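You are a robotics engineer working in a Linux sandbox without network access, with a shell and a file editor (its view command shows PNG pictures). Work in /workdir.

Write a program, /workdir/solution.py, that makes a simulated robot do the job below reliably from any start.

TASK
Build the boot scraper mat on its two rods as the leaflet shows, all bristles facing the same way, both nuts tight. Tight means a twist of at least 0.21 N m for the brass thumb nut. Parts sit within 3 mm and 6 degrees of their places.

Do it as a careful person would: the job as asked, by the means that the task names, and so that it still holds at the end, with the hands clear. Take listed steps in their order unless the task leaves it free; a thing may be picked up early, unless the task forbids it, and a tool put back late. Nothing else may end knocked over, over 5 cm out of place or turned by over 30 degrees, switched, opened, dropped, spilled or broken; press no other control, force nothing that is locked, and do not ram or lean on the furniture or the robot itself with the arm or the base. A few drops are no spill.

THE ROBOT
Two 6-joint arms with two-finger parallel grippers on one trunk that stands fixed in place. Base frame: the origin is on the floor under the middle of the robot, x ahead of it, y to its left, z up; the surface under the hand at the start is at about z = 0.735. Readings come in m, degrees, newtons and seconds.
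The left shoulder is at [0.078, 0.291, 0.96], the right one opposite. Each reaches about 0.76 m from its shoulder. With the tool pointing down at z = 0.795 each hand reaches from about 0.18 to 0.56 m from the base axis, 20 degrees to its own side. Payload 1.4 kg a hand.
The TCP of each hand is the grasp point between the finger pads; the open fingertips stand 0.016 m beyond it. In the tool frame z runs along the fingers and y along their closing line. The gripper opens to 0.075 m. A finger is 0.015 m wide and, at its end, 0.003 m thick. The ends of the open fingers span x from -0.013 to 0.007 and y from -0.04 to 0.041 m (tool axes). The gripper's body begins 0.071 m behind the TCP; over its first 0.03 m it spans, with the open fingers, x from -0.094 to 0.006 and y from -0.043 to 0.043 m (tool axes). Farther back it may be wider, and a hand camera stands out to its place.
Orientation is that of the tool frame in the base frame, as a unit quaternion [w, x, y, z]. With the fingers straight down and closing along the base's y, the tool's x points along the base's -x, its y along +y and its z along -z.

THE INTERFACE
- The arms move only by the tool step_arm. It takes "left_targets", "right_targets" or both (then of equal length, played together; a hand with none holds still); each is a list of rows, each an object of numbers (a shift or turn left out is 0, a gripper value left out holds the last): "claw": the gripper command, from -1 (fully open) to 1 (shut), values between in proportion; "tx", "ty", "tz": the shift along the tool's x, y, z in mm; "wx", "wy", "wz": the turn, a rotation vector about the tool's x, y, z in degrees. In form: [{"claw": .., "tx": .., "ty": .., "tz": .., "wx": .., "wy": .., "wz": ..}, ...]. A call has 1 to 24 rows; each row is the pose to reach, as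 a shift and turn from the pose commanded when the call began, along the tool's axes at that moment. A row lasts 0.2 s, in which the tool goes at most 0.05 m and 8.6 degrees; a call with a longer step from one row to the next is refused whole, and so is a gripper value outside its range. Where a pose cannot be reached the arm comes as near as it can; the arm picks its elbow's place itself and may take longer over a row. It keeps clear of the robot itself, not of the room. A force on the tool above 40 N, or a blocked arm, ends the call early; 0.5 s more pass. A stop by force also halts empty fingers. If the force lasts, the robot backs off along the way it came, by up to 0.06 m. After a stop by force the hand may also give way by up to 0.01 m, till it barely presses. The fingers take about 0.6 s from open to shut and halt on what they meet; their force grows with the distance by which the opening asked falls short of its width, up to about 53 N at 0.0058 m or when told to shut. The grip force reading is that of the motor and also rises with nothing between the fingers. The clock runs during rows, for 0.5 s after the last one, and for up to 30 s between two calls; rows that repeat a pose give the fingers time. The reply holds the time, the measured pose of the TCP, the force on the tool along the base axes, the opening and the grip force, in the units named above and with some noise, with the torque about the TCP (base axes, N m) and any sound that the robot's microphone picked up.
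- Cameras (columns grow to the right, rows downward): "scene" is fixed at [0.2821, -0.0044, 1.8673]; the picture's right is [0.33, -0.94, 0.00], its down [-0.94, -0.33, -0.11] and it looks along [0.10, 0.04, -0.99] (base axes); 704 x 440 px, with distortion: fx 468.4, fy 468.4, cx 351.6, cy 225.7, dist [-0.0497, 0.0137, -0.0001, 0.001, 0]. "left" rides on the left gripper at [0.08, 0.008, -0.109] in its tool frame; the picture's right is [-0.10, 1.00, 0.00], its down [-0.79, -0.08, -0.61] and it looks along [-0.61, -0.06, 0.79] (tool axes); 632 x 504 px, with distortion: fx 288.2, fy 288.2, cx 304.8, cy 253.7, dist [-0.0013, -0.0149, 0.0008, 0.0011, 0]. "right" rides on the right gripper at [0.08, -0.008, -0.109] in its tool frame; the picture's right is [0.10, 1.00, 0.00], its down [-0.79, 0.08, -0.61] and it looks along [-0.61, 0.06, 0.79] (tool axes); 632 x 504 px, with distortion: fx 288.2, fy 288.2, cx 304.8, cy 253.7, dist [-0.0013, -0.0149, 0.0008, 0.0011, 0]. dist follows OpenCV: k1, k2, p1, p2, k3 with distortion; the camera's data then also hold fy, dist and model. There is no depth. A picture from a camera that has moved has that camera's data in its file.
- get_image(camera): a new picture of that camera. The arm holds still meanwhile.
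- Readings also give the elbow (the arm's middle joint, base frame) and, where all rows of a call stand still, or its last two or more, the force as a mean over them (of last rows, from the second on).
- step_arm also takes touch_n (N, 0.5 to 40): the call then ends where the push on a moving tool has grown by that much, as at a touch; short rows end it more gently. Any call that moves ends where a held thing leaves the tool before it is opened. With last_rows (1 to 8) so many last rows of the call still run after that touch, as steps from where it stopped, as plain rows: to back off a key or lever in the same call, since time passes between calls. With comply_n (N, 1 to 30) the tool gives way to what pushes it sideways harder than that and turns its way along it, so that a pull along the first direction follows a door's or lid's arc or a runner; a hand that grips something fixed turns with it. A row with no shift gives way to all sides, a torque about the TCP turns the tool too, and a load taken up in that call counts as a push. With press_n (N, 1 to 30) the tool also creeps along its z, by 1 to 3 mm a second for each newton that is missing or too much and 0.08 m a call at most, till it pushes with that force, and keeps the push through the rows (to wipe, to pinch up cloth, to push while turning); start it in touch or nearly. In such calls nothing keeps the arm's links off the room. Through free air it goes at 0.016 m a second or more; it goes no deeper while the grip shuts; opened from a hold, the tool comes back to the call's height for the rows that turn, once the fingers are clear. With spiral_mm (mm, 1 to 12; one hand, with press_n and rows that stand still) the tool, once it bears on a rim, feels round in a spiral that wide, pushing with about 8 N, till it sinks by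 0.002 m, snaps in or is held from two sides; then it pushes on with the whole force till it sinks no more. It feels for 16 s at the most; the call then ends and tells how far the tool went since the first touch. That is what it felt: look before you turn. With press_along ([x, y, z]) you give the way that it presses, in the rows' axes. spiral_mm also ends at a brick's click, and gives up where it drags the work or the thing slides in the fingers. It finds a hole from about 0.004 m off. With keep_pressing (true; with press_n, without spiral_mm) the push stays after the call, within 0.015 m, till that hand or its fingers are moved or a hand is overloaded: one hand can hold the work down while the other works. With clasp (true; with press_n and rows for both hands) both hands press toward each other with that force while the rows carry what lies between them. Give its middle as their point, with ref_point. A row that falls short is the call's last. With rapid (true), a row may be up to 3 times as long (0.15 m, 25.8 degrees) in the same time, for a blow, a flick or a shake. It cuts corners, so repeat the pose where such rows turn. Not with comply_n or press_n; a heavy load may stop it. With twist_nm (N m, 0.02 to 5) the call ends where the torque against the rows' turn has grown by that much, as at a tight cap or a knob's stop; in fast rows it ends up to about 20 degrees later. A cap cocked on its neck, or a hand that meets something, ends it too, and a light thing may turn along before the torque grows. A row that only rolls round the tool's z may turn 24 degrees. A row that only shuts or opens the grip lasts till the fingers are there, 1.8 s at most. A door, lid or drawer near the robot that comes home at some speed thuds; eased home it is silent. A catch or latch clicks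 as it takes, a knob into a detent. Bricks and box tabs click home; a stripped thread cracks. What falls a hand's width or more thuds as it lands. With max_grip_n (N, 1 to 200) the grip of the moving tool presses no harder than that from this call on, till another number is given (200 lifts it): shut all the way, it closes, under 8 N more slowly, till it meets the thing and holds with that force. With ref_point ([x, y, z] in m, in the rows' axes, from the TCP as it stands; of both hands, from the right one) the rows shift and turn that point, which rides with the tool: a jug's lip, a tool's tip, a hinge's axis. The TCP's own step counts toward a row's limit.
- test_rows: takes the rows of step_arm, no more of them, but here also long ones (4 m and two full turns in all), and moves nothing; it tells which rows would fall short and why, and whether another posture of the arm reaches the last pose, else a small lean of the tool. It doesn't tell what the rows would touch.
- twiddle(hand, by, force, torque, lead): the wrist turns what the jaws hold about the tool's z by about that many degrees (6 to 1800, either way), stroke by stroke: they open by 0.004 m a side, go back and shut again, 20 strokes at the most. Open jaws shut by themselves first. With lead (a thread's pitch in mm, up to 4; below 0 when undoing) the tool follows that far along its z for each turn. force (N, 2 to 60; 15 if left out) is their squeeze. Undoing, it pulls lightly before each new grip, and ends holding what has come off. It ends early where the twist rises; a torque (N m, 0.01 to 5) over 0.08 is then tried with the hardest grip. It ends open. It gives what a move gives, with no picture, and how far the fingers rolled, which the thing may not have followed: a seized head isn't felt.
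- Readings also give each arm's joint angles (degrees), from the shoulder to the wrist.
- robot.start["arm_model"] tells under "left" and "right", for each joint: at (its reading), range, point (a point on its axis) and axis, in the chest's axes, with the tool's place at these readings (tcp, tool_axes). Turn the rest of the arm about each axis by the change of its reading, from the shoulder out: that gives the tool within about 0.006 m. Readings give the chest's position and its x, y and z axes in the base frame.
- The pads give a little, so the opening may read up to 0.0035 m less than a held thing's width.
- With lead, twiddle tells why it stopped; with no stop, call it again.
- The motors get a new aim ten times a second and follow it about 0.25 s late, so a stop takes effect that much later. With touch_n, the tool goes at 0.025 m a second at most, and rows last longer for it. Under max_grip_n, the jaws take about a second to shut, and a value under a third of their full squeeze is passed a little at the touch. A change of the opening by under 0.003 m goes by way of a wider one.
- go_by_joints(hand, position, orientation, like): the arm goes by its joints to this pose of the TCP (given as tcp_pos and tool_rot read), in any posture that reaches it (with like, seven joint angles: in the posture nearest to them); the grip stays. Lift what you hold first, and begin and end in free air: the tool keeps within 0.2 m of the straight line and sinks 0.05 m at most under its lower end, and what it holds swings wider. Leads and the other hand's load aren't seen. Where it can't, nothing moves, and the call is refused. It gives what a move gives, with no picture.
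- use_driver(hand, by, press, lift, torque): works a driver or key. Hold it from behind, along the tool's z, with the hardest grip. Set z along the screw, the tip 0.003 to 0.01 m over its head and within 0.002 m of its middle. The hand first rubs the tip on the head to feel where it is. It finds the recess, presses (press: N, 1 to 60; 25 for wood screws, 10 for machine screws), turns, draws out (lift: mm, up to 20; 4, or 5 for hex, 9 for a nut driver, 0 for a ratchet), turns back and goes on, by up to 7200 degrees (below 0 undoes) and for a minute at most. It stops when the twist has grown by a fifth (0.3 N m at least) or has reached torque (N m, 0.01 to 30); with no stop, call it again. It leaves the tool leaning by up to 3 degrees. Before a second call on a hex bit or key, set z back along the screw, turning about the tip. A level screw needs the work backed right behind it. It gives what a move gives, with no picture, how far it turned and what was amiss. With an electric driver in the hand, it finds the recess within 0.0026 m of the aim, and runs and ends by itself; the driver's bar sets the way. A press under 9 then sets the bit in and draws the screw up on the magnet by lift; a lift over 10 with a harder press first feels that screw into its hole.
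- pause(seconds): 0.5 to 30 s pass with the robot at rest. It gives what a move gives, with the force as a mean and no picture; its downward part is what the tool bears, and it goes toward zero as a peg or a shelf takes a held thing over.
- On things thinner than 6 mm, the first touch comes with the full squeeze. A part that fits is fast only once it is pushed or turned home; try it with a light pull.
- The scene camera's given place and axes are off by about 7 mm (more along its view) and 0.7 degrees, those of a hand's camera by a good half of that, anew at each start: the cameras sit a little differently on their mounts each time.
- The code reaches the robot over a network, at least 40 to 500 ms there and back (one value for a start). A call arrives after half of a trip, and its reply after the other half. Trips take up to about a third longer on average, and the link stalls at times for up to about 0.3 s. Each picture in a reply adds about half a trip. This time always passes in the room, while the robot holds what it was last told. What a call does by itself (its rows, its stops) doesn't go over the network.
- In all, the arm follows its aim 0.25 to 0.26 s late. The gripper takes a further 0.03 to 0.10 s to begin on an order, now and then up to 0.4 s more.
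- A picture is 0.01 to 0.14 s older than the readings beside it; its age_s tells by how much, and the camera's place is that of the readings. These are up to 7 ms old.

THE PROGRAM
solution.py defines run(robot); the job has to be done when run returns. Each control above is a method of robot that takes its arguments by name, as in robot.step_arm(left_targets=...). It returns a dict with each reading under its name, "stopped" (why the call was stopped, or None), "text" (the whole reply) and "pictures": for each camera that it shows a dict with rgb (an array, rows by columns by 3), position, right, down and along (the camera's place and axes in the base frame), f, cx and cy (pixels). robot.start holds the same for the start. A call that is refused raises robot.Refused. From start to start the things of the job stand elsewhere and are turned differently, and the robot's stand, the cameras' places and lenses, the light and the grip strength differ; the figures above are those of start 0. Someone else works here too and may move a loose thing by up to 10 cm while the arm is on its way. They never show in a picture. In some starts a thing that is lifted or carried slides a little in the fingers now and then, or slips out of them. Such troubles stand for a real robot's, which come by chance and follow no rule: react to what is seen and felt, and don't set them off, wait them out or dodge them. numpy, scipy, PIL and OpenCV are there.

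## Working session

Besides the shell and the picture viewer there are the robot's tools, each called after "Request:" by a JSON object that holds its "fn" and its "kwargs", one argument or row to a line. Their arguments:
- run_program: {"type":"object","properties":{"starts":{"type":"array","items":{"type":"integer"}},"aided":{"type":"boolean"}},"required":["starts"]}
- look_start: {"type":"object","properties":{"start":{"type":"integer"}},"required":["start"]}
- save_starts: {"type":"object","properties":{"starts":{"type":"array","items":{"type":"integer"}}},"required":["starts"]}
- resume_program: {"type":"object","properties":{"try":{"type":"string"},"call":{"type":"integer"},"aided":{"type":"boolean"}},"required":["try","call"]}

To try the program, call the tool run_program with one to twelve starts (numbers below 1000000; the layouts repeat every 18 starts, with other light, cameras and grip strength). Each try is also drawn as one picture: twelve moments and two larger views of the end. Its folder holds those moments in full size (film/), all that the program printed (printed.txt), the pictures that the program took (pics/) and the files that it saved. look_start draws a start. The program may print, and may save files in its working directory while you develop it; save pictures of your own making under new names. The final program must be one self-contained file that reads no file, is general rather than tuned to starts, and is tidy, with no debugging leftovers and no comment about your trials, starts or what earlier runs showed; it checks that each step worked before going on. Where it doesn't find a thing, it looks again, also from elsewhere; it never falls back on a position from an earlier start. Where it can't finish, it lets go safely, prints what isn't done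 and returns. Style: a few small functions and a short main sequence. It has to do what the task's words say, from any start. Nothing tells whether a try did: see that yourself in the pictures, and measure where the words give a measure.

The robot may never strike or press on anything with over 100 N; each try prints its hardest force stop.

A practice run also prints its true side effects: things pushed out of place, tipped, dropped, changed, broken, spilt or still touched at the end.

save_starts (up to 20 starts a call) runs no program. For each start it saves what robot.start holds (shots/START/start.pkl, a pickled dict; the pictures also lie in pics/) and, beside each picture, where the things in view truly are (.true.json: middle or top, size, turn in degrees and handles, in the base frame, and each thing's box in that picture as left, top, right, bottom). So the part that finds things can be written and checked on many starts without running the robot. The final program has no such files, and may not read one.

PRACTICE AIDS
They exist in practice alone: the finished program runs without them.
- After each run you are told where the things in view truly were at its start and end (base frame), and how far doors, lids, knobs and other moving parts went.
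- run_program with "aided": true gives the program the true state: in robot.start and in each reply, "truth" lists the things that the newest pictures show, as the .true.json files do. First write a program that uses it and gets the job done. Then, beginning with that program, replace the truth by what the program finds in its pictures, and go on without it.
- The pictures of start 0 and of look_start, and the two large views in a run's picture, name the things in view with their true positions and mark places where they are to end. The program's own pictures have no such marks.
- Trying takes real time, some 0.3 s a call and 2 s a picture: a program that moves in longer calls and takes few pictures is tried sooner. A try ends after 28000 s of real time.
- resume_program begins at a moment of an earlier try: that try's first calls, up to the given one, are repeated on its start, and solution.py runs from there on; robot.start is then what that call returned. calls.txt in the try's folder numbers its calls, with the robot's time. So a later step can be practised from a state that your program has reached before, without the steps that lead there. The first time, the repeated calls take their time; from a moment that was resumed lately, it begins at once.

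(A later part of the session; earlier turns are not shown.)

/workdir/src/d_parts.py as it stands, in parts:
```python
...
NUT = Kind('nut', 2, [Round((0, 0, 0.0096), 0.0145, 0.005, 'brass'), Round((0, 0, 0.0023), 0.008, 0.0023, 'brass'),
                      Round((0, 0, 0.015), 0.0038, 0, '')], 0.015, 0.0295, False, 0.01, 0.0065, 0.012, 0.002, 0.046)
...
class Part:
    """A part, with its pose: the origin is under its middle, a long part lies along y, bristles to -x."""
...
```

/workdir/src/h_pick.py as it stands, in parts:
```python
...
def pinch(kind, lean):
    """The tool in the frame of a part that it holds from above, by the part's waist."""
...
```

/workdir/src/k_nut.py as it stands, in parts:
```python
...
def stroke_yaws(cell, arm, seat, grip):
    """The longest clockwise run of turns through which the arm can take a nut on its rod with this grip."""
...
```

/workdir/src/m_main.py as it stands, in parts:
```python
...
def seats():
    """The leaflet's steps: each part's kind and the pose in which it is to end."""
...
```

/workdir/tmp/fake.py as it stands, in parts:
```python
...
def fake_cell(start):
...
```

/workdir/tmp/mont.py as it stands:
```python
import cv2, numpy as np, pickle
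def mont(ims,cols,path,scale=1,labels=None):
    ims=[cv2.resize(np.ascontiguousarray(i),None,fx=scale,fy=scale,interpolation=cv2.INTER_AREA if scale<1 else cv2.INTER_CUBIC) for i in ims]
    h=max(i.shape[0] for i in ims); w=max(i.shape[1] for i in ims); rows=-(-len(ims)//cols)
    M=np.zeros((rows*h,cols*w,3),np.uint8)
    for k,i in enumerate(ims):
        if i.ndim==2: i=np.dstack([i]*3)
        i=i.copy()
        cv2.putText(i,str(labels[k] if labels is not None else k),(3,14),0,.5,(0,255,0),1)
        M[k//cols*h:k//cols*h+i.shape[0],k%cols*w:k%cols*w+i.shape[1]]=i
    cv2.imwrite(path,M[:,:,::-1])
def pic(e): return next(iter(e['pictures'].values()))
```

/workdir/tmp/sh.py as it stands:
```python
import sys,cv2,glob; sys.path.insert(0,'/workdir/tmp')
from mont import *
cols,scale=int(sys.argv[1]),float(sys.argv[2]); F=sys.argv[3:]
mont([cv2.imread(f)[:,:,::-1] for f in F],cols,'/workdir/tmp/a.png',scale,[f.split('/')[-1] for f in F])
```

```bash
cd /workdir; grep -A26 "CHECKPOINT 814" runs/012_start22/debug.txt | cut -c1-200; echo; grep -A24 "CHECKPOINT 1016" runs/012_start35/debug.txt | cut -c1-200; echo;  grep "^\[11[89][0-9] \|^\[120[0-2] " runs/012_start35/debug.txt | cut -c1-200
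```

```text
[814 1521s c292] CHECKPOINT 814 nut
[814 1521s c292] strokes [ 20  10   0 -10 -20 -30 -40 -50 -60 -70 -80] [ -4.    1.2  22.4  -0.4 139.3  -1.2]
[815 1522s c292]    send l 1 {'max_grip_n': 14} err [1.3 1.6 6.6] F [1.2, -0.9, 2.1] M [0.13, 0.06, -0.03] w 0.0292 
[815 1522s c292] closed nut 0.0292 14.3
[816 1528s c292]    send l 24 {'twist_nm': 0.2} err [-1.1  0.1  4.1] F [-1.5, 1.5, -1.4] M [-0.06, 0.0, 0.04] w 0.0293 
[817 1530s c292]    send l 7 {'twist_nm': 0.2} err [-0.6  0.3  3.9] F [-1.7, 0.4, -0.8] M [0.05, -0.09, 0.04] w 0.0293 
[817 1530s c292] stroke 0 0.05 [  0.4   1.   -1.4   0.1  -0.3 -79.7]
[818 1531s c292]    send l 1  err [ 0.1 -0.1  4.6] F [-1.6, 0.3, -0.2] M [0.0, 0.02, 0.03] w 0.0464 
[819 1536s c292]    send l 23  err [1.5 2.7 5.1] F [-1.9, 2.8, -0.6] M [0.0, 0.0, 0.03] w 0.0464 
[820 1539s c292]    send l 1 {'max_grip_n': 14} err [3.  5.  6.7] F [0.1, 0.2, -0.5] M [0.0, -0.03, 0.01] w 0.0 
[820 1539s c292] closed nut 0.0 12.5
[821 1540s c292]    send l 1 {'max_grip_n': 200} err [2.1 3.8 6. ] F [-0.2, 1.3, -0.4] M [0.01, 0.0, 0.01] w 0.0459 
[822 1542s c292]    send l 6  err [0.9 0.4 5.3] F [-0.8, 1.1, 0.2] M [-0.02, -0.03, 0.01] w 0.0459 
[822 1542s c292] FAILED the nut does not get tight
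[822 1542s c295] watch left 120 118 2.42 [-0.14 -0.04  0.05] [ -43.    4.   34.    7.   43. -108.]
[823 1549s c295]    send l 15  err [ 3.1 -0.2 -2.6] F [0.8, -0.4, 1.0] M [0.05, 0.05, -0.02] w 0.0459 
[824 1549s c295] fix left 0.66 0.69 [145.] [-0.9 -0.6 -0.2 -0.1  0.1 -0. ] sd [0.3 0.2 0.2 0.  0.1 0.1]
[824 1549s c295] seated nut 0.34 [0.45] [72.] [ 0.4  0.2  3.9  0.2 -0.3 -0. ]
[824 1549s c295]    show v129_824_seated.jpg
[824 1549s c298] watch right 120 238 2.49 [-0.03 -0.16  0.05] [ 13.  65. -59.  62.  64.  20.]
[825 1554s c298]    send r 7  err [-0.4 -1.6 -0.6] F [-0.9, -0.1, 0.0] M [-0.01, -0.02, -0.02] w 0.0401 
[826 1554s c299] fix right 0.55 0.75 [69.] [ 2.1 -0.7  0.1 -0.1 -0.3 -0.1] sd [0.7 0.6 0.2 0.1 0.2 0.1]
[826 1554s c299]    show v130_826_fix.jpg
[826 1554s c299] seated nut 0.36 [0.66 0.76] [72. 72.] [-0.1 -0.1  7.3  0.8 -0.8  0. ]
[826 1554s c299]    show v131_826_seated.jpg
[827 1556s c299]    send l 1  err [ 2.8 -0.3 -2.7] F [1.2, -1.4, 0.0] M [0.01, 0.02, -0.01] w 0.0459 
[827 1556s c299] CHECKPOINT 827 nut

[1016 1702s c293] CHECKPOINT 1016 nut
[1016 1702s c293] strokes [ 10   0 -10 -20 -30 -40 -50] [ -7.1   0.9  23.5   0.2 139.5   0.5]
[1017 1708s c293]    send r 24  err [3.3 2.1 2.1] F [0.5, -0.2, 0.8] M [0.03, -0.04, 0.01] w 0.0399 
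[1018 1710s c293]    send r 7  err [3.4 1.5 4.4] F [0.1, 0.3, 0.1] M [0.05, -0.01, 0.04] w 0.0399 
[1019 1711s c293]    send l 1 {'max_grip_n': 14} err [0.9 0.7 2.5] F [-0.1, -0.6, 1.7] M [0.11, 0.1, 0.01] w 0.0284 
[1019 1711s c293] closed nut 0.0284 18.2
[1020 1716s c293]    send l 19 {'twist_nm': 0.2} err [-1.6 -0.2  1.7] F [-2.9, 0.1, -1.5] M [-0.07, 0.02, 0.05] w 0.0284 
[1020 1716s c293] stroke 0 0.07 [ -0.3   0.4  -0.2  -0.   -0.4 -49.6]
[1021 1717s c293]    send l 1  err [-1.6 -0.2  1.8] F [-2.0, 0.6, -0.9] M [0.02, 0.03, 0.02] w 0.0455 
[1022 1720s c293]    send l 15  err [0.6 1.5 3.8] F [-0.1, 0.8, 0.4] M [0.02, 0.02, -0.05] w 0.0455 
[1023 1724s c293]    send l 1 {'max_grip_n': 14} err [0.3 1.4 3.4] F [-1.1, 0.4, 0.5] M [0.01, -0.02, -0.02] w 0.0002 
[1023 1724s c293] closed nut 0.0002 41.3
[1024 1725s c293]    send l 1 {'max_grip_n': 200} err [0.4 1.6 3.5] F [-1.4, 0.7, -1.1] M [0.03, -0.01, 0.01] w 0.0458 
[1025 1727s c293]    send l 6  err [ 1.6 -0.5  2.6] F [-0.7, 1.9, -0.7] M [-0.01, -0.06, 0.02] w 0.0458 
[1025 1727s c293] FAILED the nut does not get tight
[1025 1727s c295] watch left 120 94 2.62 [-0.11 -0.07  0.07] [-25.  22.  -2.  28.  36. -84.]
[1026 1732s c295]    send l 12  err [ 1.3 -2.6 -5.1] F [0.3, -0.8, 0.5] M [0.0, 0.01, 0.01] w 0.0458 
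[1027 1732s c296] fix left 0.72 0.79 [94.] [ 0.5  1.7 -0.   0.   0.   0.2] sd [0.5 0.3 0.3 0.  0.1 0.1]
[1027 1732s c296] seated nut 0.19 [0.23] [68.] [ 0.1 -0.2  0.2 -0.1  0.   0. ]
[1027 1732s c296]    show v134_1027_seated.jpg
[1027 1732s c298] watch right 120 214 3.98 [-0.11 -0.18  0.06] [ 27.  47. -45.  37.  13.   6.]
[1028 1740s c298]    send r 21  err [-1.6 -5.3 -4.1] F [-3.0, -0.8, -1.0] M [-0.03, 0.0, 0.01] w 0.0399 
[1029 1740s c299] fix right 0.68 0.82 [155.] [ 0.8  1.5  0.4  0.1 -0.1  0. ] sd [0.3 0.2 0.1 0.  0.1 0.1]
[1029 1740s c299] seated nut 0.39 [0.69 0.75] [70. 72.] [-0.4 -0.5  7.5  0.7 -0.6  0. ]
[1029 1740s c299]    show v135_1029_seated.jpg

[1180 2186s c301]    send l 17  err [-1.4  0.2  2.4] F [-1.6, 1.8, 0.1] M [-0.03, 0.01, -0.03] w 0.0463 
[1181 2188s c301]    send l 1 {'max_grip_n': 14} err [-0.9 -1.   2. ] F [-0.5, 1.0, 0.3] M [-0.03, 0.04, 0.0] w 0.0286 
[1181 2188s c301] closed nut 0.0286 14.8
[1182 2195s c301]    send l 22 {'twist_nm': 0.2} err [-1.2  3.   2.3] F [-2.9, 0.9, -1.1] M [-0.02, -0.03, 0.12] w 0.029 
[1182 2195s c301] stroke 35 0.14 [  0.2   3.   -0.    0.6   0.7 -49. ]
[1183 2196s c301]    send l 1  err [-1.6  1.5  2.9] F [-0.7, 0.7, 0.4] M [0.0, 0.0, 0.0] w 0.0458 
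[1184 2200s c301]    send l 17  err [-1.1  1.6  3.4] F [-1.3, 2.0, -0.6] M [-0.04, 0.0, -0.02] w 0.0458 
[1185 2202s c301]    send l 1 {'max_grip_n': 14} err [-0.9 -0.3  2.7] F [-0.5, 1.0, -0.1] M [0.02, 0.08, 0.06] w 0.0287 
[1185 2202s c301] closed nut 0.0287 14.3
[1186 2209s c301]    send l 22 {'twist_nm': 0.2} err [-0.8  2.7  2.6] F [-2.8, 0.0, -0.5] M [0.03, -0.01, 0.15] w 0.029 
[1186 2209s c301] stroke 36 0.17 [ -0.1   2.4  -0.4   0.6   0.6 -49. ]
[1187 2211s c301]    send l 1 {'max_grip_n': 200} err [-1.3  2.1  2.9] F [-0.8, 0.7, 0.2] M [-0.01, -0.02, 0.09] w 0.0284 
[1188 2211s c301]    send l 1  err [0.3 4.1 7.7] F [1.9, 0.9, 4.4] M [0.03, 0.13, 0.04] w 0.0283 
[1188 2211s c301] tighten -48.8 0.02
[1189 2212s c301]    send l 1  err [-1.9  3.2  3.5] F [-1.6, 0.5, -0.5] M [0.02, 0.0, 0.0] w 0.0466 
[1190 2216s c301]    send l 17  err [0.3 0.7 4.3] F [-0.4, 0.7, -0.1] M [0.0, 0.02, -0.02] w 0.0466 
[1191 2218s c301]    send l 1 {'max_grip_n': 14} err [ 0.2 -0.9  4.2] F [0.3, 0.9, 0.9] M [0.03, 0.02, -0.09] w 0.0285 
[1191 2218s c301] closed nut 0.0285 13.5
[1192 2226s c301]    send l 22 {'twist_nm': 0.2} err [-0.5  2.2  3.4] F [0.0, 0.7, -0.3] M [-0.01, -0.05, 0.14] w 0.0288 
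[1192 2226s c301] stroke 37 0.14 [  0.5   3.1  -1.1   0.5   0.4 -48.8]
[1193 2226s c301]    send l 1  err [-2.   0.7  3.7] F [-1.0, -0.6, 0.3] M [0.01, 0.04, 0.03] w 0.0456 
[1194 2230s c301]    send l 17  err [-1.7  1.5  2.6] F [-1.9, 2.0, -1.1] M [-0.02, -0.02, -0.03] w 0.0456 
[1195 2233s c301]    send l 1 {'max_grip_n': 14} err [-0.6 -0.4  2.4] F [-0.1, 0.0, 2.4] M [0.05, 0.0, -0.09] w 0.0289 
[1195 2233s c301] closed nut 0.0289 14.4
[1196 2238s c301]    send l 22 {'twist_nm': 0.2} err [-1.3  2.3  2. ] F [-0.3, 0.4, -1.0] M [0.0, 0.01, 0.17] w 0.0288 
[1196 2238s c301] stroke 38 0.17 [ -0.7   2.3  -0.8   0.4   1.  -48.4]
[1197 2239s c301]    send l 1 {'max_grip_n': 200} err [-1.4  2.7  2. ] F [-2.1, 0.1, -0.3] M [0.03, -0.05, 0.14] w 0.0283 
[1198 2240s c301]    send l 3  err [-0.6  2.4  5.3] F [1.1, 0.6, 3.4] M [-0.07, 0.14, -0.03] w 0.0278 
[1198 2240s c301] tighten -48.3 -0.04
[1199 2241s c301]    send l 1  err [-2.8  2.9 -2. ] F [1.1, 0.1, 0.6] M [0.0, 0.01, -0.01] w 0.046 
[1200 2245s c301]    send l 17  err [-1.8  1.5  4.1] F [-1.8, 1.5, -1.4] M [-0.01, 0.03, -0.06] w 0.046 
[1201 2247s c301]    send l 1 {'max_grip_n': 14} err [-0.6 -0.7  3.3] F [-0.3, 0.1, 0.0] M [0.02, -0.02, -0.07] w 0.0288 
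[1201 2247s c301] closed nut 0.0288 15.0
[1202 2251s c301]    send l 22 {'twist_nm': 0.2} err [-5.6 -0.9  4.7] F [-1.9, 0.7, 1.2] M [-0.01, -0.01, -0.02] w 0.0125 stopped in row 13 (left hand): the held thing left the tool; the commanded pos
[1202 2251s c301] FAILED a nut slipped out of the left hand
```

```bash
cd /workdir; grep "stroke\|tighten\|FAILED\|CHECKPOINT.*nut\|seated nut\|closed nut" runs/012_start18/debug.txt | awk '/tighten/{printf "%s/%s ",$5,$6; next} /closed nut/{printf "w%s ",$6; next} {print}' | cut -c1-420 | head -90
```

```text
w0.0288 [124 306s c68] FAILED a spacer is not where it was
[372 811s c146] FAILED the spacer does not go onto its rod
[902 1806s c290] FAILED a washer is not where it was
[991 1984s c313] CHECKPOINT 991 before nut [0.095 0.204]
w0.0287 [1019 2039s c320] CHECKPOINT 1019 nut
[1019 2039s c320] strokes [ 30  20  10   0 -10 -20 -30 -40 -50 -60 -70 -80 -90] [ -6.2   0.1  21.3  -0.2 139.4  -0.4]
w0.0293 [1023 2054s c320] stroke 0 0.07 [  1.7   1.9  -1.3   0.3  -0.1 -89.3]
w0.0293 [1029 2073s c320] stroke 1 0.06 [  3.3   1.   -1.9   1.   -1.2 -89.7]
w0.0294 [1035 2093s c321] stroke 2 0.07 [  3.4   0.8  -2.2   0.6  -1.  -89.9]
w0.0294 [1041 2113s c321] stroke 3 0.02 [  2.5   1.4  -1.4   0.5  -0.4 -89.6]
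w0.0293 [1047 2133s c321] stroke 4 0.06 [  3.3   0.5  -1.3   0.7  -0.8 -89.7]
w0.0292 [1053 2152s c321] stroke 5 0.01 [  3.5   1.1  -1.3   0.7  -0.7 -89.9]
w0.0293 [1059 2172s c321] stroke 6 0.03 [  3.2   0.8  -1.7   0.7  -0.4 -90.1]
w0.0294 [1065 2192s c321] stroke 7 0.06 [  3.5   0.8  -1.9   0.8  -0.2 -90.2]
w0.029 [1071 2211s c321] stroke 8 0.04 [  3.2   0.4  -1.3   0.4  -0.8 -90. ]
w0.0285 [1077 2231s c321] stroke 9 0.04 [  3.3   0.8  -1.2   0.5  -0.4 -89.8]
w0.0287 [1083 2251s c321] stroke 10 0.03 [  3.1   1.2  -1.4   0.5  -0.3 -90.2]
w0.0283 [1089 2272s c321] stroke 11 0.06 [  3.2   1.   -1.1   0.5  -0.4 -90. ]
w0.0283 [1095 2292s c321] stroke 12 0.03 [  2.8   1.4  -1.4   0.8  -0.5 -89.8]
w0.0286 [1101 2312s c321] stroke 13 0.05 [  3.3   1.3  -1.2   0.7  -0.1 -89.7]
w0.0286 [1107 2332s c321] stroke 14 0.04 [  3.    1.2  -1.3   0.2  -0.2 -90.2]
w0.0285 [1113 2353s c322] stroke 15 0.04 [  2.8   1.   -1.3   0.3   0.  -90.3]
w0.0283 [1119 2373s c322] stroke 16 0.07 [  3.2   1.1  -1.2   0.4  -0.2 -89.9]
w0.0286 [1125 2393s c322] stroke 17 0.14 [  2.8   1.3  -1.6   0.3  -0.  -89.9]
w0.0288 [1131 2418s c322] stroke 18 0.13 [  2.9   5.1  -0.8   0.5   0.6 -88.8]
w0.0292 [1136 2435s c322] FAILED a nut slipped out of the left hand
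w0.0282 [1204 2562s c336] CHECKPOINT 1204 nut
[1204 2562s c336] strokes [80 70 60 50 40 30 20 10] [ -5.    2.1  38.9  -1.6 134.7  -4.1]
w0.0288 [1207 2574s c336] stroke 0 0.02 [-2.8  0.4  1.1  0.2  0.4 10.2]
w0.0296 [1211 2587s c336] stroke 1 0.01 [-2.9  0.3  0.  -0.1  0.7 10.3]
w0.0288 [1215 2600s c336] stroke 2 0.04 [-0.7  0.7  0.3  0.3  0.6  9.7]
w0.0283 [1219 2613s c336] stroke 3 0.07 [-2.7  2.   0.3  0.7  0.6 10.1]
w0.0293 [1223 2626s c336] stroke 4 0.04 [-1.4  0.  -0.1  0.2  0.6 10.1]
w0.0289 [1227 2640s c336] stroke 5 0.05 [-2.7  2.4  0.6  0.6  0.7  9.8]
w0.0285 [1231 2653s c336] stroke 6 0.02 [-3.   1.4  0.   0.5  0.8 10.3]
w0.0295 [1235 2666s c336] stroke 7 0.03 [-3.2  0.9  0.   0.4  0.8 10.3]
w0.0291 [1239 2680s c336] stroke 8 0.04 [-1.4  2.4  0.5  0.9  0.3 10.4]
w0.0285 [1243 2693s c336] stroke 9 0.07 [-2.5  2.9  0.2  1.1  0.7  9.9]
w0.0295 [1247 2706s c336] stroke 10 0.05 [-3.1  1.  -0.1  0.3  0.8  9.9]
w0.0294 [1251 2719s c336] stroke 11 0.05 [-1.8  0.1  0.2  0.2  0.6 10.2]
w0.0287 [1255 2732s c336] stroke 12 0.01 [-0.6  2.  -0.1  0.6  0.5 10. ]
w0.0291 [1259 2745s c336] stroke 13 -0.0 [-1.   2.3 -0.   0.7  0.3 10.4]
w0.0297 [1263 2758s c337] stroke 14 0.02 [-3.6  1.3 -0.   0.5  1.  10.3]
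w0.0285 [1267 2772s c337] stroke 15 0.02 [-1.7  3.   0.3  0.7  0.5 10. ]
w0.0294 [1271 2785s c337] stroke 16 0.02 [-1.2  2.4  0.4  0.3  0.3  9.9]
w0.0296 [1275 2798s c337] stroke 17 0.04 [-2.7  3.2  0.1  0.7  0.5 10.1]
w0.0288 [1279 2811s c337] stroke 18 0.03 [-2.6  2.2  0.   0.2  1.   9.9]
w0.0292 [1283 2824s c337] stroke 19 0.04 [-0.6  2.6 -0.2  0.2  0.4  9.8]
w0.0288 [1287 2838s c337] stroke 20 0.01 [-2.   2.9  0.1  0.7  0.9 10.1]
w0.0287 [1291 2851s c337] stroke 21 0.04 [-2.1  1.7  0.1  0.1  0.8  9.9]
w0.0291 [1295 2864s c337] stroke 22 0.02 [-1.5  2.7 -0.4  0.2  0.9 10.5]
w0.0283 [1299 2877s c337] stroke 23 0.06 [-1.5  2.9 -0.3  0.5  0.7  9.9]
w0.0283 [1303 2890s c337] stroke 24 0.03 [-2.8  4.   0.1  0.6  0.7 10.1]
w0.0286 [1307 2904s c337] stroke 25 0.03 [-2.8  2.6 -0.2  0.8  1.  10.4]
w0.0293 [1311 2917s c337] stroke 26 0.03 [-1.5  2.6 -0.1  0.4  0.5 10. ]
w0.0288 [1315 2930s c337] stroke 27 0.02 [-0.4  2.3  0.5  0.2  0.3 10.1]
w0.0286 [1319 2943s c337] stroke 28 0.03 [-1.3  2.5  0.4  0.6  0.8 10. ]
w0.0293 [1323 2956s c337] stroke 29 0.02 [-2.2  1.6  0.   0.   1.1 10.2]
w0.0294 [1327 2970s c337] stroke 30 0.01 [-3.1  1.9 -0.  -0.   0.8 10.2]
w0.0286 [1331 2983s c337] stroke 31 0.03 [-1.   2.5  0.1  0.3  0.5 10.1]
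w0.0292 [1335 2996s c337] stroke 32 0.01 [-2.1  2.6  0.1  0.2  0.7 10.1]
w0.029 [1339 3009s c337] stroke 33 0.04 [-1.2  2.8  0.1  0.2  0.6 10. ]
w0.0286 [1343 3022s c337] stroke 34 0.02 [-0.8  3.3  0.3  0.6  0.5 10. ]
w0.0297 [1347 3036s c337] stroke 35 -0.0 [ 0.2  1.3  0.4 -0.4  0.8 10.2]
w0.0292 [1351 3049s c337] stroke 36 0.03 [-1.6  3.3  0.8  0.3  0.8 10.1]
w0.0286 [1355 3062s c338] stroke 37 0.06 [-1.8  2.5  0.2  0.4  0.8 10.2]
w0.0291 [1359 3075s c338] stroke 38 0.03 [-1.   2.6  0.1  0.2  0.8  9.8]
w0.0292 [1363 3088s c338] stroke 39 0.04 [-1.4  3.5  0.4  0.6  0.9  9.9]
w0.0286 [1367 3102s c338] stroke 40 0.03 [-0.4  4.1  0.   0.7  0.4  9.8]
w0.0296 [1371 3115s c338] stroke 41 0.04 [-0.7  4.   0.1  0.7  0.3 10.3]
w0.0285 [1375 3128s c338] stroke 42 0.06 [-0.9  4.8  0.   0.6  0.4 10.3]
w0.0285 [1379 3142s c338] stroke 43 0.01 [-1.3  3.2  0.3  0.4  0.8 10.5]
w0.0 [1384 3154s c338] FAILED the nut does not get tight
[1386 3161s c340] seated nut 0.53 [0.59] [62.] [-0.1  0.1  0.7  0.1  0.3  0. ]
[1387 3163s c340] CHECKPOINT 1387 nut
[1393 3178s c341] strokes [ 30  20  10   0 -10 -20 -30 -40 -50 -60 -70 -80 -90] [ -6.2   0.   20.1   0.  138.    0. ]
w0.0297 [1395 3183s c341] stroke 0 0.02 [-1.6  1.2 -0.7 -0.6  0.  10.5]
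10.4/-0.18 9.6/0.12 7.6/0.16 5.8/0.18 3.5/0.2 2.1/0.18 -0.1/0.31 -2.3/0.36 -3.9/0.18 -6.0/0.26 -7.8/0.23 -10.0/0.26 -11.8/0.28 -13.7/0.27 -15.6/0.22 -17.7/0.3 -19.7/0.21 -21.6/0.29 -23.5/0.27 -25.4/0.31 -27.4/0.33 -29.6/0.36 -31.4/0.33 -33.4/0.38 -35.2/0.39 -37.2/0.35 -39.1/0.48 [1428 3238s c345] seated nut 0.4 [0.52] [62.] [0.7 0.  1.2 0.  0.3 0. ]
[1429 3240s c345] CHECKPOINT 1429 before nut [-0.095  0.204]
[1429 3240s c345] FAILED no nut is seen
[1459 3308s c353] FAILED a nut is not where it was
[1485 3372s c362] FAILED no nut is seen
w0.0288 w0.0281 [1564 3552s c383] CHECKPOINT 1564 nut
[1564 3552s c383] strokes [ 90  80  70  60  50  40  30  20  10   0 -10 -20 -30] [ -9.6   1.5  21.4  -0.9 141.5  -2.3]
w0.0284 [1568 3565s c384] stroke 0 0.04 [ 2.   1.8  0.4  1.5 -0.7 83.7]
83.6/0.01 82.1/0.01 80.3/0.07 78.3/0.04 75.9/0.09 74.2/0.01 72.2/0.02 70.1/0.02 68.0/0.04 66.0/0.04 64.0/0.06 62.0/0.06 60.1/0.07 58.1/-0.01 56.4/0.05 54.1/0.05 52.4/0.05 50.3/0.02 48.2/0.04 46.0/0.05 44.2/0.04 42.3/0.05 40.2/0.02 38.1/0.04 36.3/0.06 34.3/0.05 32.4/0.02 30.4/0.07 28.4/0.04 26.5/0.05 24.5/0.06 22.5/0.07 20.5/0.07 17.9/0.06 16.1/0.0 14.5/0.02 12.8/0.03 10.9/0.06 8.5/0.05 6.3/0.08 4.2/0.06 2.3/0.09 0.6/
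w0.0287 [1638 3692s c384] stroke 2 0.08 [  1.8   3.2  -1.9   4.1  -2.3 -29.6]
w0.0284 [1643 3705s c384] FAILED a nut slipped out of the right hand
[1671 3779s c393] FAILED no nut is seen
[1698 3843s c403] FAILED no nut is seen
```

```bash
cd /workdir; grep "^\[156[0-9] \|^\[162[5-9] \|^\[163[0-9] \|^\[164[0-3] " runs/012_start18/debug.txt | grep -v "show\|rods\|settle" | cut -c1-330; grep "^\[139[3-9] \|^\[14[012][0-9] " runs/012_start18/debug.txt | grep send | cut -c1-150
```

```text
[1560 3543s c381] fix left 0.68 0.67 [181.] [ 0.3  0.4  0.3 -0.2  0.   0.2] sd [0.2 0.3 0.2 0.1 0.1 0.1]
[1560 3543s c381] held nut 0.45 [0.72 0.62] [53. 49.] [ 0.2 -0.   0.   0.4 -0.1  0. ] sd [0.4 0.4 0.3 0.7 0.6 0. ] tilt [ 0.9 -0.2]
[1560 3543s c381] offset 0.4 [ 0.4  0.1 -1.8  0.9 -0.1  0. ]
[1561 3548s c381]    send r 10  err [-0.5  1.3  5.9] F [1.3, -0.1, 4.1] M [-0.12, 0.31, 0.0] w 0.0281 
[1562 3548s c382] fix right 0.63 0.56 [178.] [-2.6  0.1 -0.9 -0.1  0.1  0.2] sd [0.2 0.4 0.2 0.  0.1 0.1]
[1563 3548s c382] fix left 0.67 0.6 [163.] [-0.5 -0.5 -0.2 -0.1  0.   0. ] sd [0.2 0.3 0.2 0.1 0.1 0.1]
[1563 3548s c383] held nut 0.51 [0.73 0.59] [59. 48.] [-0.2 -2.3  0.7  0.1 -1.6 -0. ] sd [0.4 0.4 0.3 0.8 0.6 0. ] tilt [ 0.3 -2.2]
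[1563 3548s c383] dipped [ 1.   1.1 -4.   0.7 -2.1  0. ]
[1564 3552s c383]    send l 1  err [-3.   2.6  3.8] F [-0.1, 0.3, 0.6] M [-0.03, 0.06, -0.03] w 0.0476 
[1564 3552s c383] CHECKPOINT 1564 nut
[1564 3552s c383] strokes [ 90  80  70  60  50  40  30  20  10   0 -10 -20 -30] [ -9.6   1.5  21.4  -0.9 141.5  -2.3]
[1565 3558s c383]    send l 24  err [-2.5  0.9 -2.4] F [-0.4, 0.4, -1.0] M [0.01, -0.01, -0.02] w 0.0476 
[1566 3562s c383]    send l 13  err [ 1.7 -0.3 -1.1] F [1.2, 0.2, -0.7] M [0.0, -0.04, -0.01] w 0.0476 
[1567 3564s c383]    send r 1 {'max_grip_n': 14} err [1.1 1.2 5.4] F [0.9, -0.1, 4.0] M [0.08, 0.27, -0.03] w 0.0284 
[1567 3564s c383] closed nut 0.0284 16.7
[1568 3565s c384]    send r 24 {'twist_nm': 0.2} err [ 7.4 -9.8 -1.6] F [0.6, 0.1, 1.2] M [-0.05, 0.06, 0.04] w 0.0285 stopped in row 3 (right hand): the torque grew by the amount asked; the commanded pose is now the measured one stopped in row 3 (right hand): the torque grew by the amount asked; the commanded pose is now the me
[1568 3565s c384] stroke 0 0.04 [ 2.   1.8  0.4  1.5 -0.7 83.7]
[1569 3567s c384]    send r 1 {'max_grip_n': 200} err [-0.1  0.1 -0.1] F [-0.4, 0.5, -0.1] M [0.06, 0.06, -0.01] w 0.0281 
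[1625 3651s c384]    send r 3  err [-1.3  0.7 -3.4] F [-1.6, -2.2, -2.6] M [0.02, -0.05, 0.07] w 0.0281 
[1625 3651s c384] tighten -25.8 0.1
[1626 3653s c384]    send r 3  err [-1.6  0.1 -3.3] F [0.4, -1.1, -2.0] M [0.06, 0.0, 0.06] w 0.0281 
[1626 3653s c384] tighten -27.6 0.07
[1627 3654s c384]    send r 1  err [-1.4 -0.5 -1.7] F [-0.7, -0.4, 0.2] M [0.04, 0.0, 0.01] w 0.0463 
[1628 3660s c384]    send r 24  err [-2.5 -0.3 -0. ] F [-2.5, -0.5, -0.9] M [0.01, 0.0, 0.0] w 0.0463 
[1629 3661s c384]    send r 3  err [-1.9  0.6  1.9] F [-2.2, 0.5, -0.3] M [0.01, 0.03, 0.01] w 0.0463 
[1630 3663s c384]    send r 1 {'max_grip_n': 14} err [2.3 0.2 3.4] F [0.6, 0.7, 0.4] M [0.01, 0.01, -0.01] w 0.0285 
[1630 3663s c384] closed nut 0.0285 9.6
[1631 3669s c384]    send r 24 {'twist_nm': 0.2} err [ 3.  -0.6  8.3] F [-1.0, -1.4, 1.0] M [-0.04, -0.05, 0.07] w 0.0285 
[1632 3672s c384]    send r 11 {'twist_nm': 0.2} err [0.7 0.2 7.5] F [-0.3, -0.7, 1.1] M [-0.08, 0.05, 0.08] w 0.0285 
[1632 3672s c384] stroke 1 0.09 [  2.4   4.4  -2.7   4.5  -2.6 -29.8]
[1633 3674s c384]    send r 1  err [0.8 0.2 7.3] F [-0.6, -1.0, -0.2] M [-0.02, 0.0, 0.02] w 0.0456 
[1634 3679s c384]    send r 24  err [-2.8 -0.6  0.8] F [-2.5, 0.1, -0.9] M [0.0, 0.0, -0.02] w 0.0456 
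[1635 3681s c384]    send r 3  err [-1.8 -0.1  1.3] F [-0.5, 0.4, -0.1] M [-0.02, -0.02, 0.03] w 0.0456 
[1636 3683s c384]    send r 1 {'max_grip_n': 14} err [1.7 0.6 1.9] F [0.9, 1.2, 0.3] M [0.04, 0.02, -0.01] w 0.0287 
[1636 3683s c384] closed nut 0.0287 14.7
[1637 3689s c384]    send r 24 {'twist_nm': 0.2} err [2.5 0.1 8.1] F [-0.3, -1.1, 0.2] M [-0.07, -0.01, 0.02] w 0.0285 
[1638 3692s c384]    send r 11 {'twist_nm': 0.2} err [ 1.  -0.5  7. ] F [-1.6, -0.6, 0.9] M [-0.04, 0.01, 0.07] w 0.0285 
[1638 3692s c384] stroke 2 0.08 [  1.8   3.2  -1.9   4.1  -2.3 -29.6]
[1639 3693s c384]    send r 1  err [ 1.1 -0.5  6.9] F [-1.1, -1.8, -1.0] M [0.01, -0.02, -0.01] w 0.0452 
[1640 3699s c384]    send r 24  err [-2.1 -0.4  0. ] F [-2.3, 0.0, -0.9] M [-0.06, 0.02, 0.0] w 0.0452 
[1641 3700s c384]    send r 3  err [-2.3 -0.8  0.7] F [-0.4, 0.1, -1.1] M [-0.04, -0.02, -0.01] w 0.0452 
[1642 3703s c384]    send r 1 {'max_grip_n': 14} err [2.3 0.2 2.5] F [0.1, -1.0, 0.2] M [0.0, 0.02, 0.0] w 0.0284 
[1642 3703s c384] closed nut 0.0284 14.0
[1643 3705s c384]    send r 24 {'twist_nm': 0.2} err [  3.4 -18.8   3. ] F [-2.3, -1.0, -0.5] M [0.0, -0.03, -0.05] w 0.013 stopped in row 7 (right hand): the held thing left the tool; the commanded pose is now the measured one stopped in row 7 (right hand): the held thing left the tool; the commanded pose is now the measured on
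[1643 3705s c384] FAILED a nut slipped out of the right hand
[1393 3178s c340]    send l 1  err [-0.6  0.  -4.4] F [1.2, 0.0, 0.0] M [-0.01, 0.02, 0.0] w 0.0458 
[1394 3180s c341]    send l 1 {'max_grip_n': 14} err [ 0.3 -1.  -4.2] F [1.8, -1.5, 0.0] M [0.01, 0.05, -0.03] w 0.0297 
[1395 3183s c341]    send l 24 {'twist_nm': 0.2} err [-6.2 -4.8 -6.2] F [-1.1, -0.1, -0.1] M [0.06, -0.03, 0.02] w 0.029 stopped in row 8 (left hand):
[1396 3185s c341]    send l 1 {'max_grip_n': 200} err [0. 0. 0.] F [-0.2, 0.2, 0.4] M [-0.01, -0.03, -0.01] w 0.0284 
[1397 3186s c341]    send l 1  err [-2.3 -0.4 -3.1] F [-2.2, 4.2, 1.5] M [-0.5, -0.15, -0.14] w 0.0284 
[1398 3188s c341]    send l 3  err [-0.9 -0.2 -4.1] F [-0.3, -0.9, 1.2] M [-0.12, 0.01, 0.11] w 0.0284 
[1399 3189s c341]    send l 3  err [-1.1 -0.  -4.1] F [0.1, 0.0, 0.2] M [-0.14, -0.04, 0.16] w 0.0284 
[1400 3191s c341]    send l 3  err [-0.7  0.  -4.1] F [0.8, -0.4, 1.5] M [-0.11, -0.01, 0.18] w 0.0284 
[1401 3192s c341]    send l 3  err [-1.4  0.3 -4.4] F [0.4, -0.6, -0.6] M [-0.05, -0.02, 0.2] w 0.0284 
[1402 3194s c341]    send l 3  err [-0.7  0.1 -4.5] F [-0.3, -0.2, 1.3] M [-0.2, -0.03, 0.18] w 0.0284 
[1403 3195s c341]    send l 3  err [-1.3  0.4 -4.5] F [0.5, -0.2, 0.4] M [0.04, 0.15, 0.31] w 0.0284 
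[1404 3197s c341]    send l 3  err [-1.1  0.7 -4.2] F [0.4, -2.9, 0.4] M [0.08, -0.05, 0.34] w 0.0284 
[1405 3198s c341]    send l 3  err [-1.5  0.6 -4.5] F [0.0, -0.1, 0.4] M [-0.09, -0.04, 0.18] w 0.0284 
[1406 3200s c341]    send l 3  err [-1.5  0.8 -4.6] F [-0.5, 0.0, 0.0] M [0.01, -0.14, 0.26] w 0.0284 
[1407 3201s c341]    send l 3  err [-1.   0.5 -4.6] F [0.0, -1.1, 0.7] M [-0.12, -0.03, 0.22] w 0.0284 
[1408 3203s c341]    send l 3  err [-0.9  0.7 -4.6] F [-0.2, -1.1, 1.2] M [-0.07, -0.02, 0.25] w 0.0284 
[1409 3204s c341]    send l 3  err [-0.8  0.6 -4.7] F [-0.2, 0.1, 1.3] M [-0.12, -0.02, 0.28] w 0.0284 
[1410 3206s c341]    send l 3  err [-0.9  0.9 -4.7] F [-0.6, -0.4, 0.5] M [-0.1, -0.06, 0.27] w 0.0284 
[1411 3207s c341]    send l 3  err [-1.1  0.9 -4.7] F [1.8, 0.5, 0.4] M [-0.15, -0.08, 0.23] w 0.0284 
[1412 3209s c341]    send l 3  err [-1.3  1.3 -5.8] F [-0.9, -0.7, 0.0] M [-0.12, -0.09, 0.29] w 0.0284 
[1413 3210s c341]    send l 3  err [-1.   1.1 -4.8] F [-0.8, -0.1, 0.1] M [-0.09, -0.13, 0.21] w 0.0284 
[1414 3212s c341]    send l 3  err [-1.2  0.9 -5.1] F [-1.3, -0.3, 1.1] M [-0.08, -0.01, 0.28] w 0.0284 
[1415 3213s c341]    send l 3  err [ -4.    3.1 -10.9] F [0.0, -0.9, -2.1] M [-0.13, -0.12, 0.26] w 0.0284 
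[1416 3215s c341]    send l 3  err [-1.5  1.7 -6.7] F [0.4, -0.2, 0.4] M [-0.13, -0.03, 0.31] w 0.0284 
[1417 3216s c341]    send l 3  err [-0.4  1.5 -4.8] F [0.8, -0.5, -0.1] M [-0.09, -0.09, 0.33] w 0.0284 
[1418 3218s c341]    send l 3  err [-2.6  2.7 -8.4] F [0.7, -1.0, -0.8] M [-0.02, -0.03, 0.36] w 0.0284 
[1419 3219s c341]    send l 3  err [-4.2  3.5 -9.9] F [-0.8, -0.3, -2.9] M [-0.09, -0.09, 0.32] w 0.0284 
[1420 3221s c341]    send l 3  err [-2.1  2.4 -5. ] F [-0.9, -0.4, -2.7] M [-0.13, -0.19, 0.37] w 0.0284 
[1421 3222s c341]    send l 3  err [-2.1  2.5 -5. ] F [-1.4, -0.1, -2.0] M [-0.13, -0.15, 0.38] w 0.0284 
[1422 3224s c341]    send l 3  err [ -4.2   3.5 -11.1] F [-0.8, 0.2, -5.0] M [-0.14, -0.22, 0.35] w 0.0284 
[1423 3225s c341]    send l 3  err [-1.7  2.6 -3.7] F [-2.8, -0.5, -2.3] M [-0.07, -0.15, 0.46] w 0.0284 
[1424 3227s c341]    send l 1  err [-2.2  1.2 -3.3] F [-0.7, -0.3, -0.4] M [0.01, -0.02, 0.02] w 0.0461 
[1425 3228s c341]    send l 1 {'max_grip_n': 200} err [-2.1  1.1 -3.2] F [0.2, 1.3, -0.5] M [0.02, 0.0, 0.06] w 0.0461 
[1426 3230s c341]    send l 6  err [ 0.2 -0.1 -7.4] F [0.1, 0.4, -0.6] M [-0.01, -0.02, 0.03] w 0.0461 
[1427 3238s c344]    send l 20  err [0.7 3.9 2.8] F [-0.9, 0.6, -0.4] M [-0.01, 0.0, 0.02] w 0.0461 
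[1429 3240s c345]    send l 1  err [0.7 3.7 2.9] F [-1.1, 0.3, -0.4] M [-0.04, -0.02, 0.03] w 0.0461 
```

```bash
cd /workdir; cat > tmp/t17.py <<'E'
from fake import *
for s in (0,1,2,3,5,7,12,15,17):
  cell=fake_cell(s); cell.keep_out=[]; cell.parts=[]
  for k,seat in list(seats())[:-2]:
      p=Part(k,seat); p.placed=True; cell.parts.append(p)
  out=[]
  for k,seat in list(seats())[-2:]:
      out.append(' | '.join(' '.join('%3d'%(10*len(stroke_yaws(cell,a,seat,pinch(NUT,l)))-10) for l in (15,30,36,42,50,58,66)) for a in cell.arms))
      p=Part(k,seat); p.placed=True; cell.parts.append(p)
  print('%2d'%s,'  ||  '.join(out))
E
python3 tmp/t17.py; cd runs/012_start22; python3 ../../tmp/sh.py 2 0.7 $(ls v12[5-9]* v13[01]*) 
```

```text
 0 -10  80 100 120 120 120 120 | -10 -10  40  80 100  80  90  ||  -10 -10 -10 -10  50  70  70 | -10 100 120 120 120 120 120
 1 -10 110 110 120 120 120 120 | -10 -10 -10  30  70  70  80  ||  -10 -10 -10  60  90  80  80 | -10 100 110 120 120 120 120
 2 -10  20  70 100 110 120 120 | -10 -10 -10  10  70  80  80  ||  -10 -10 -10 -10 -10  60  70 | -10  80 100 120 120 120 120
 3 -10 -10 -10  50  90 110 110 | -10 -10 -10 -10  10  70  80  ||  -10 -10 -10 -10 -10 -10  60 | -10 -10  50  80 100 110 120
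 5 -10 -10 -10  50  80 100 110 | -10 100 110 120 120 110 110  ||  -10 -10 -10 -10 -10 -10 -10 |  30 120 120 120 120 120 120
 7 -10 110 120 120 120 120 120 | -10 110 110 120 120  90  90  ||  -10 -10 -10  40  80  60  70 | 110 120 120 120 120 120 120
12 -10  70 100 110 120 120 120 | -10 110 110 120 120 100 100  ||  -10 -10 -10 -10 -10  40  50 |  90 120 120 120 120 120 120
15 -10 -10 -10 -10  40  80 100 | -10  50  90 110 110 110 110  ||  -10 -10 -10 -10 -10 -10 -10 | -10 100 110 120 120 120 120
17 -10 -10  40  80 100 110 120 | -10 -10 -10 -10 -10  20  60  ||  -10 -10 -10 -10 -10  50  70 | -10 -10 -10  60  90 110 110
```

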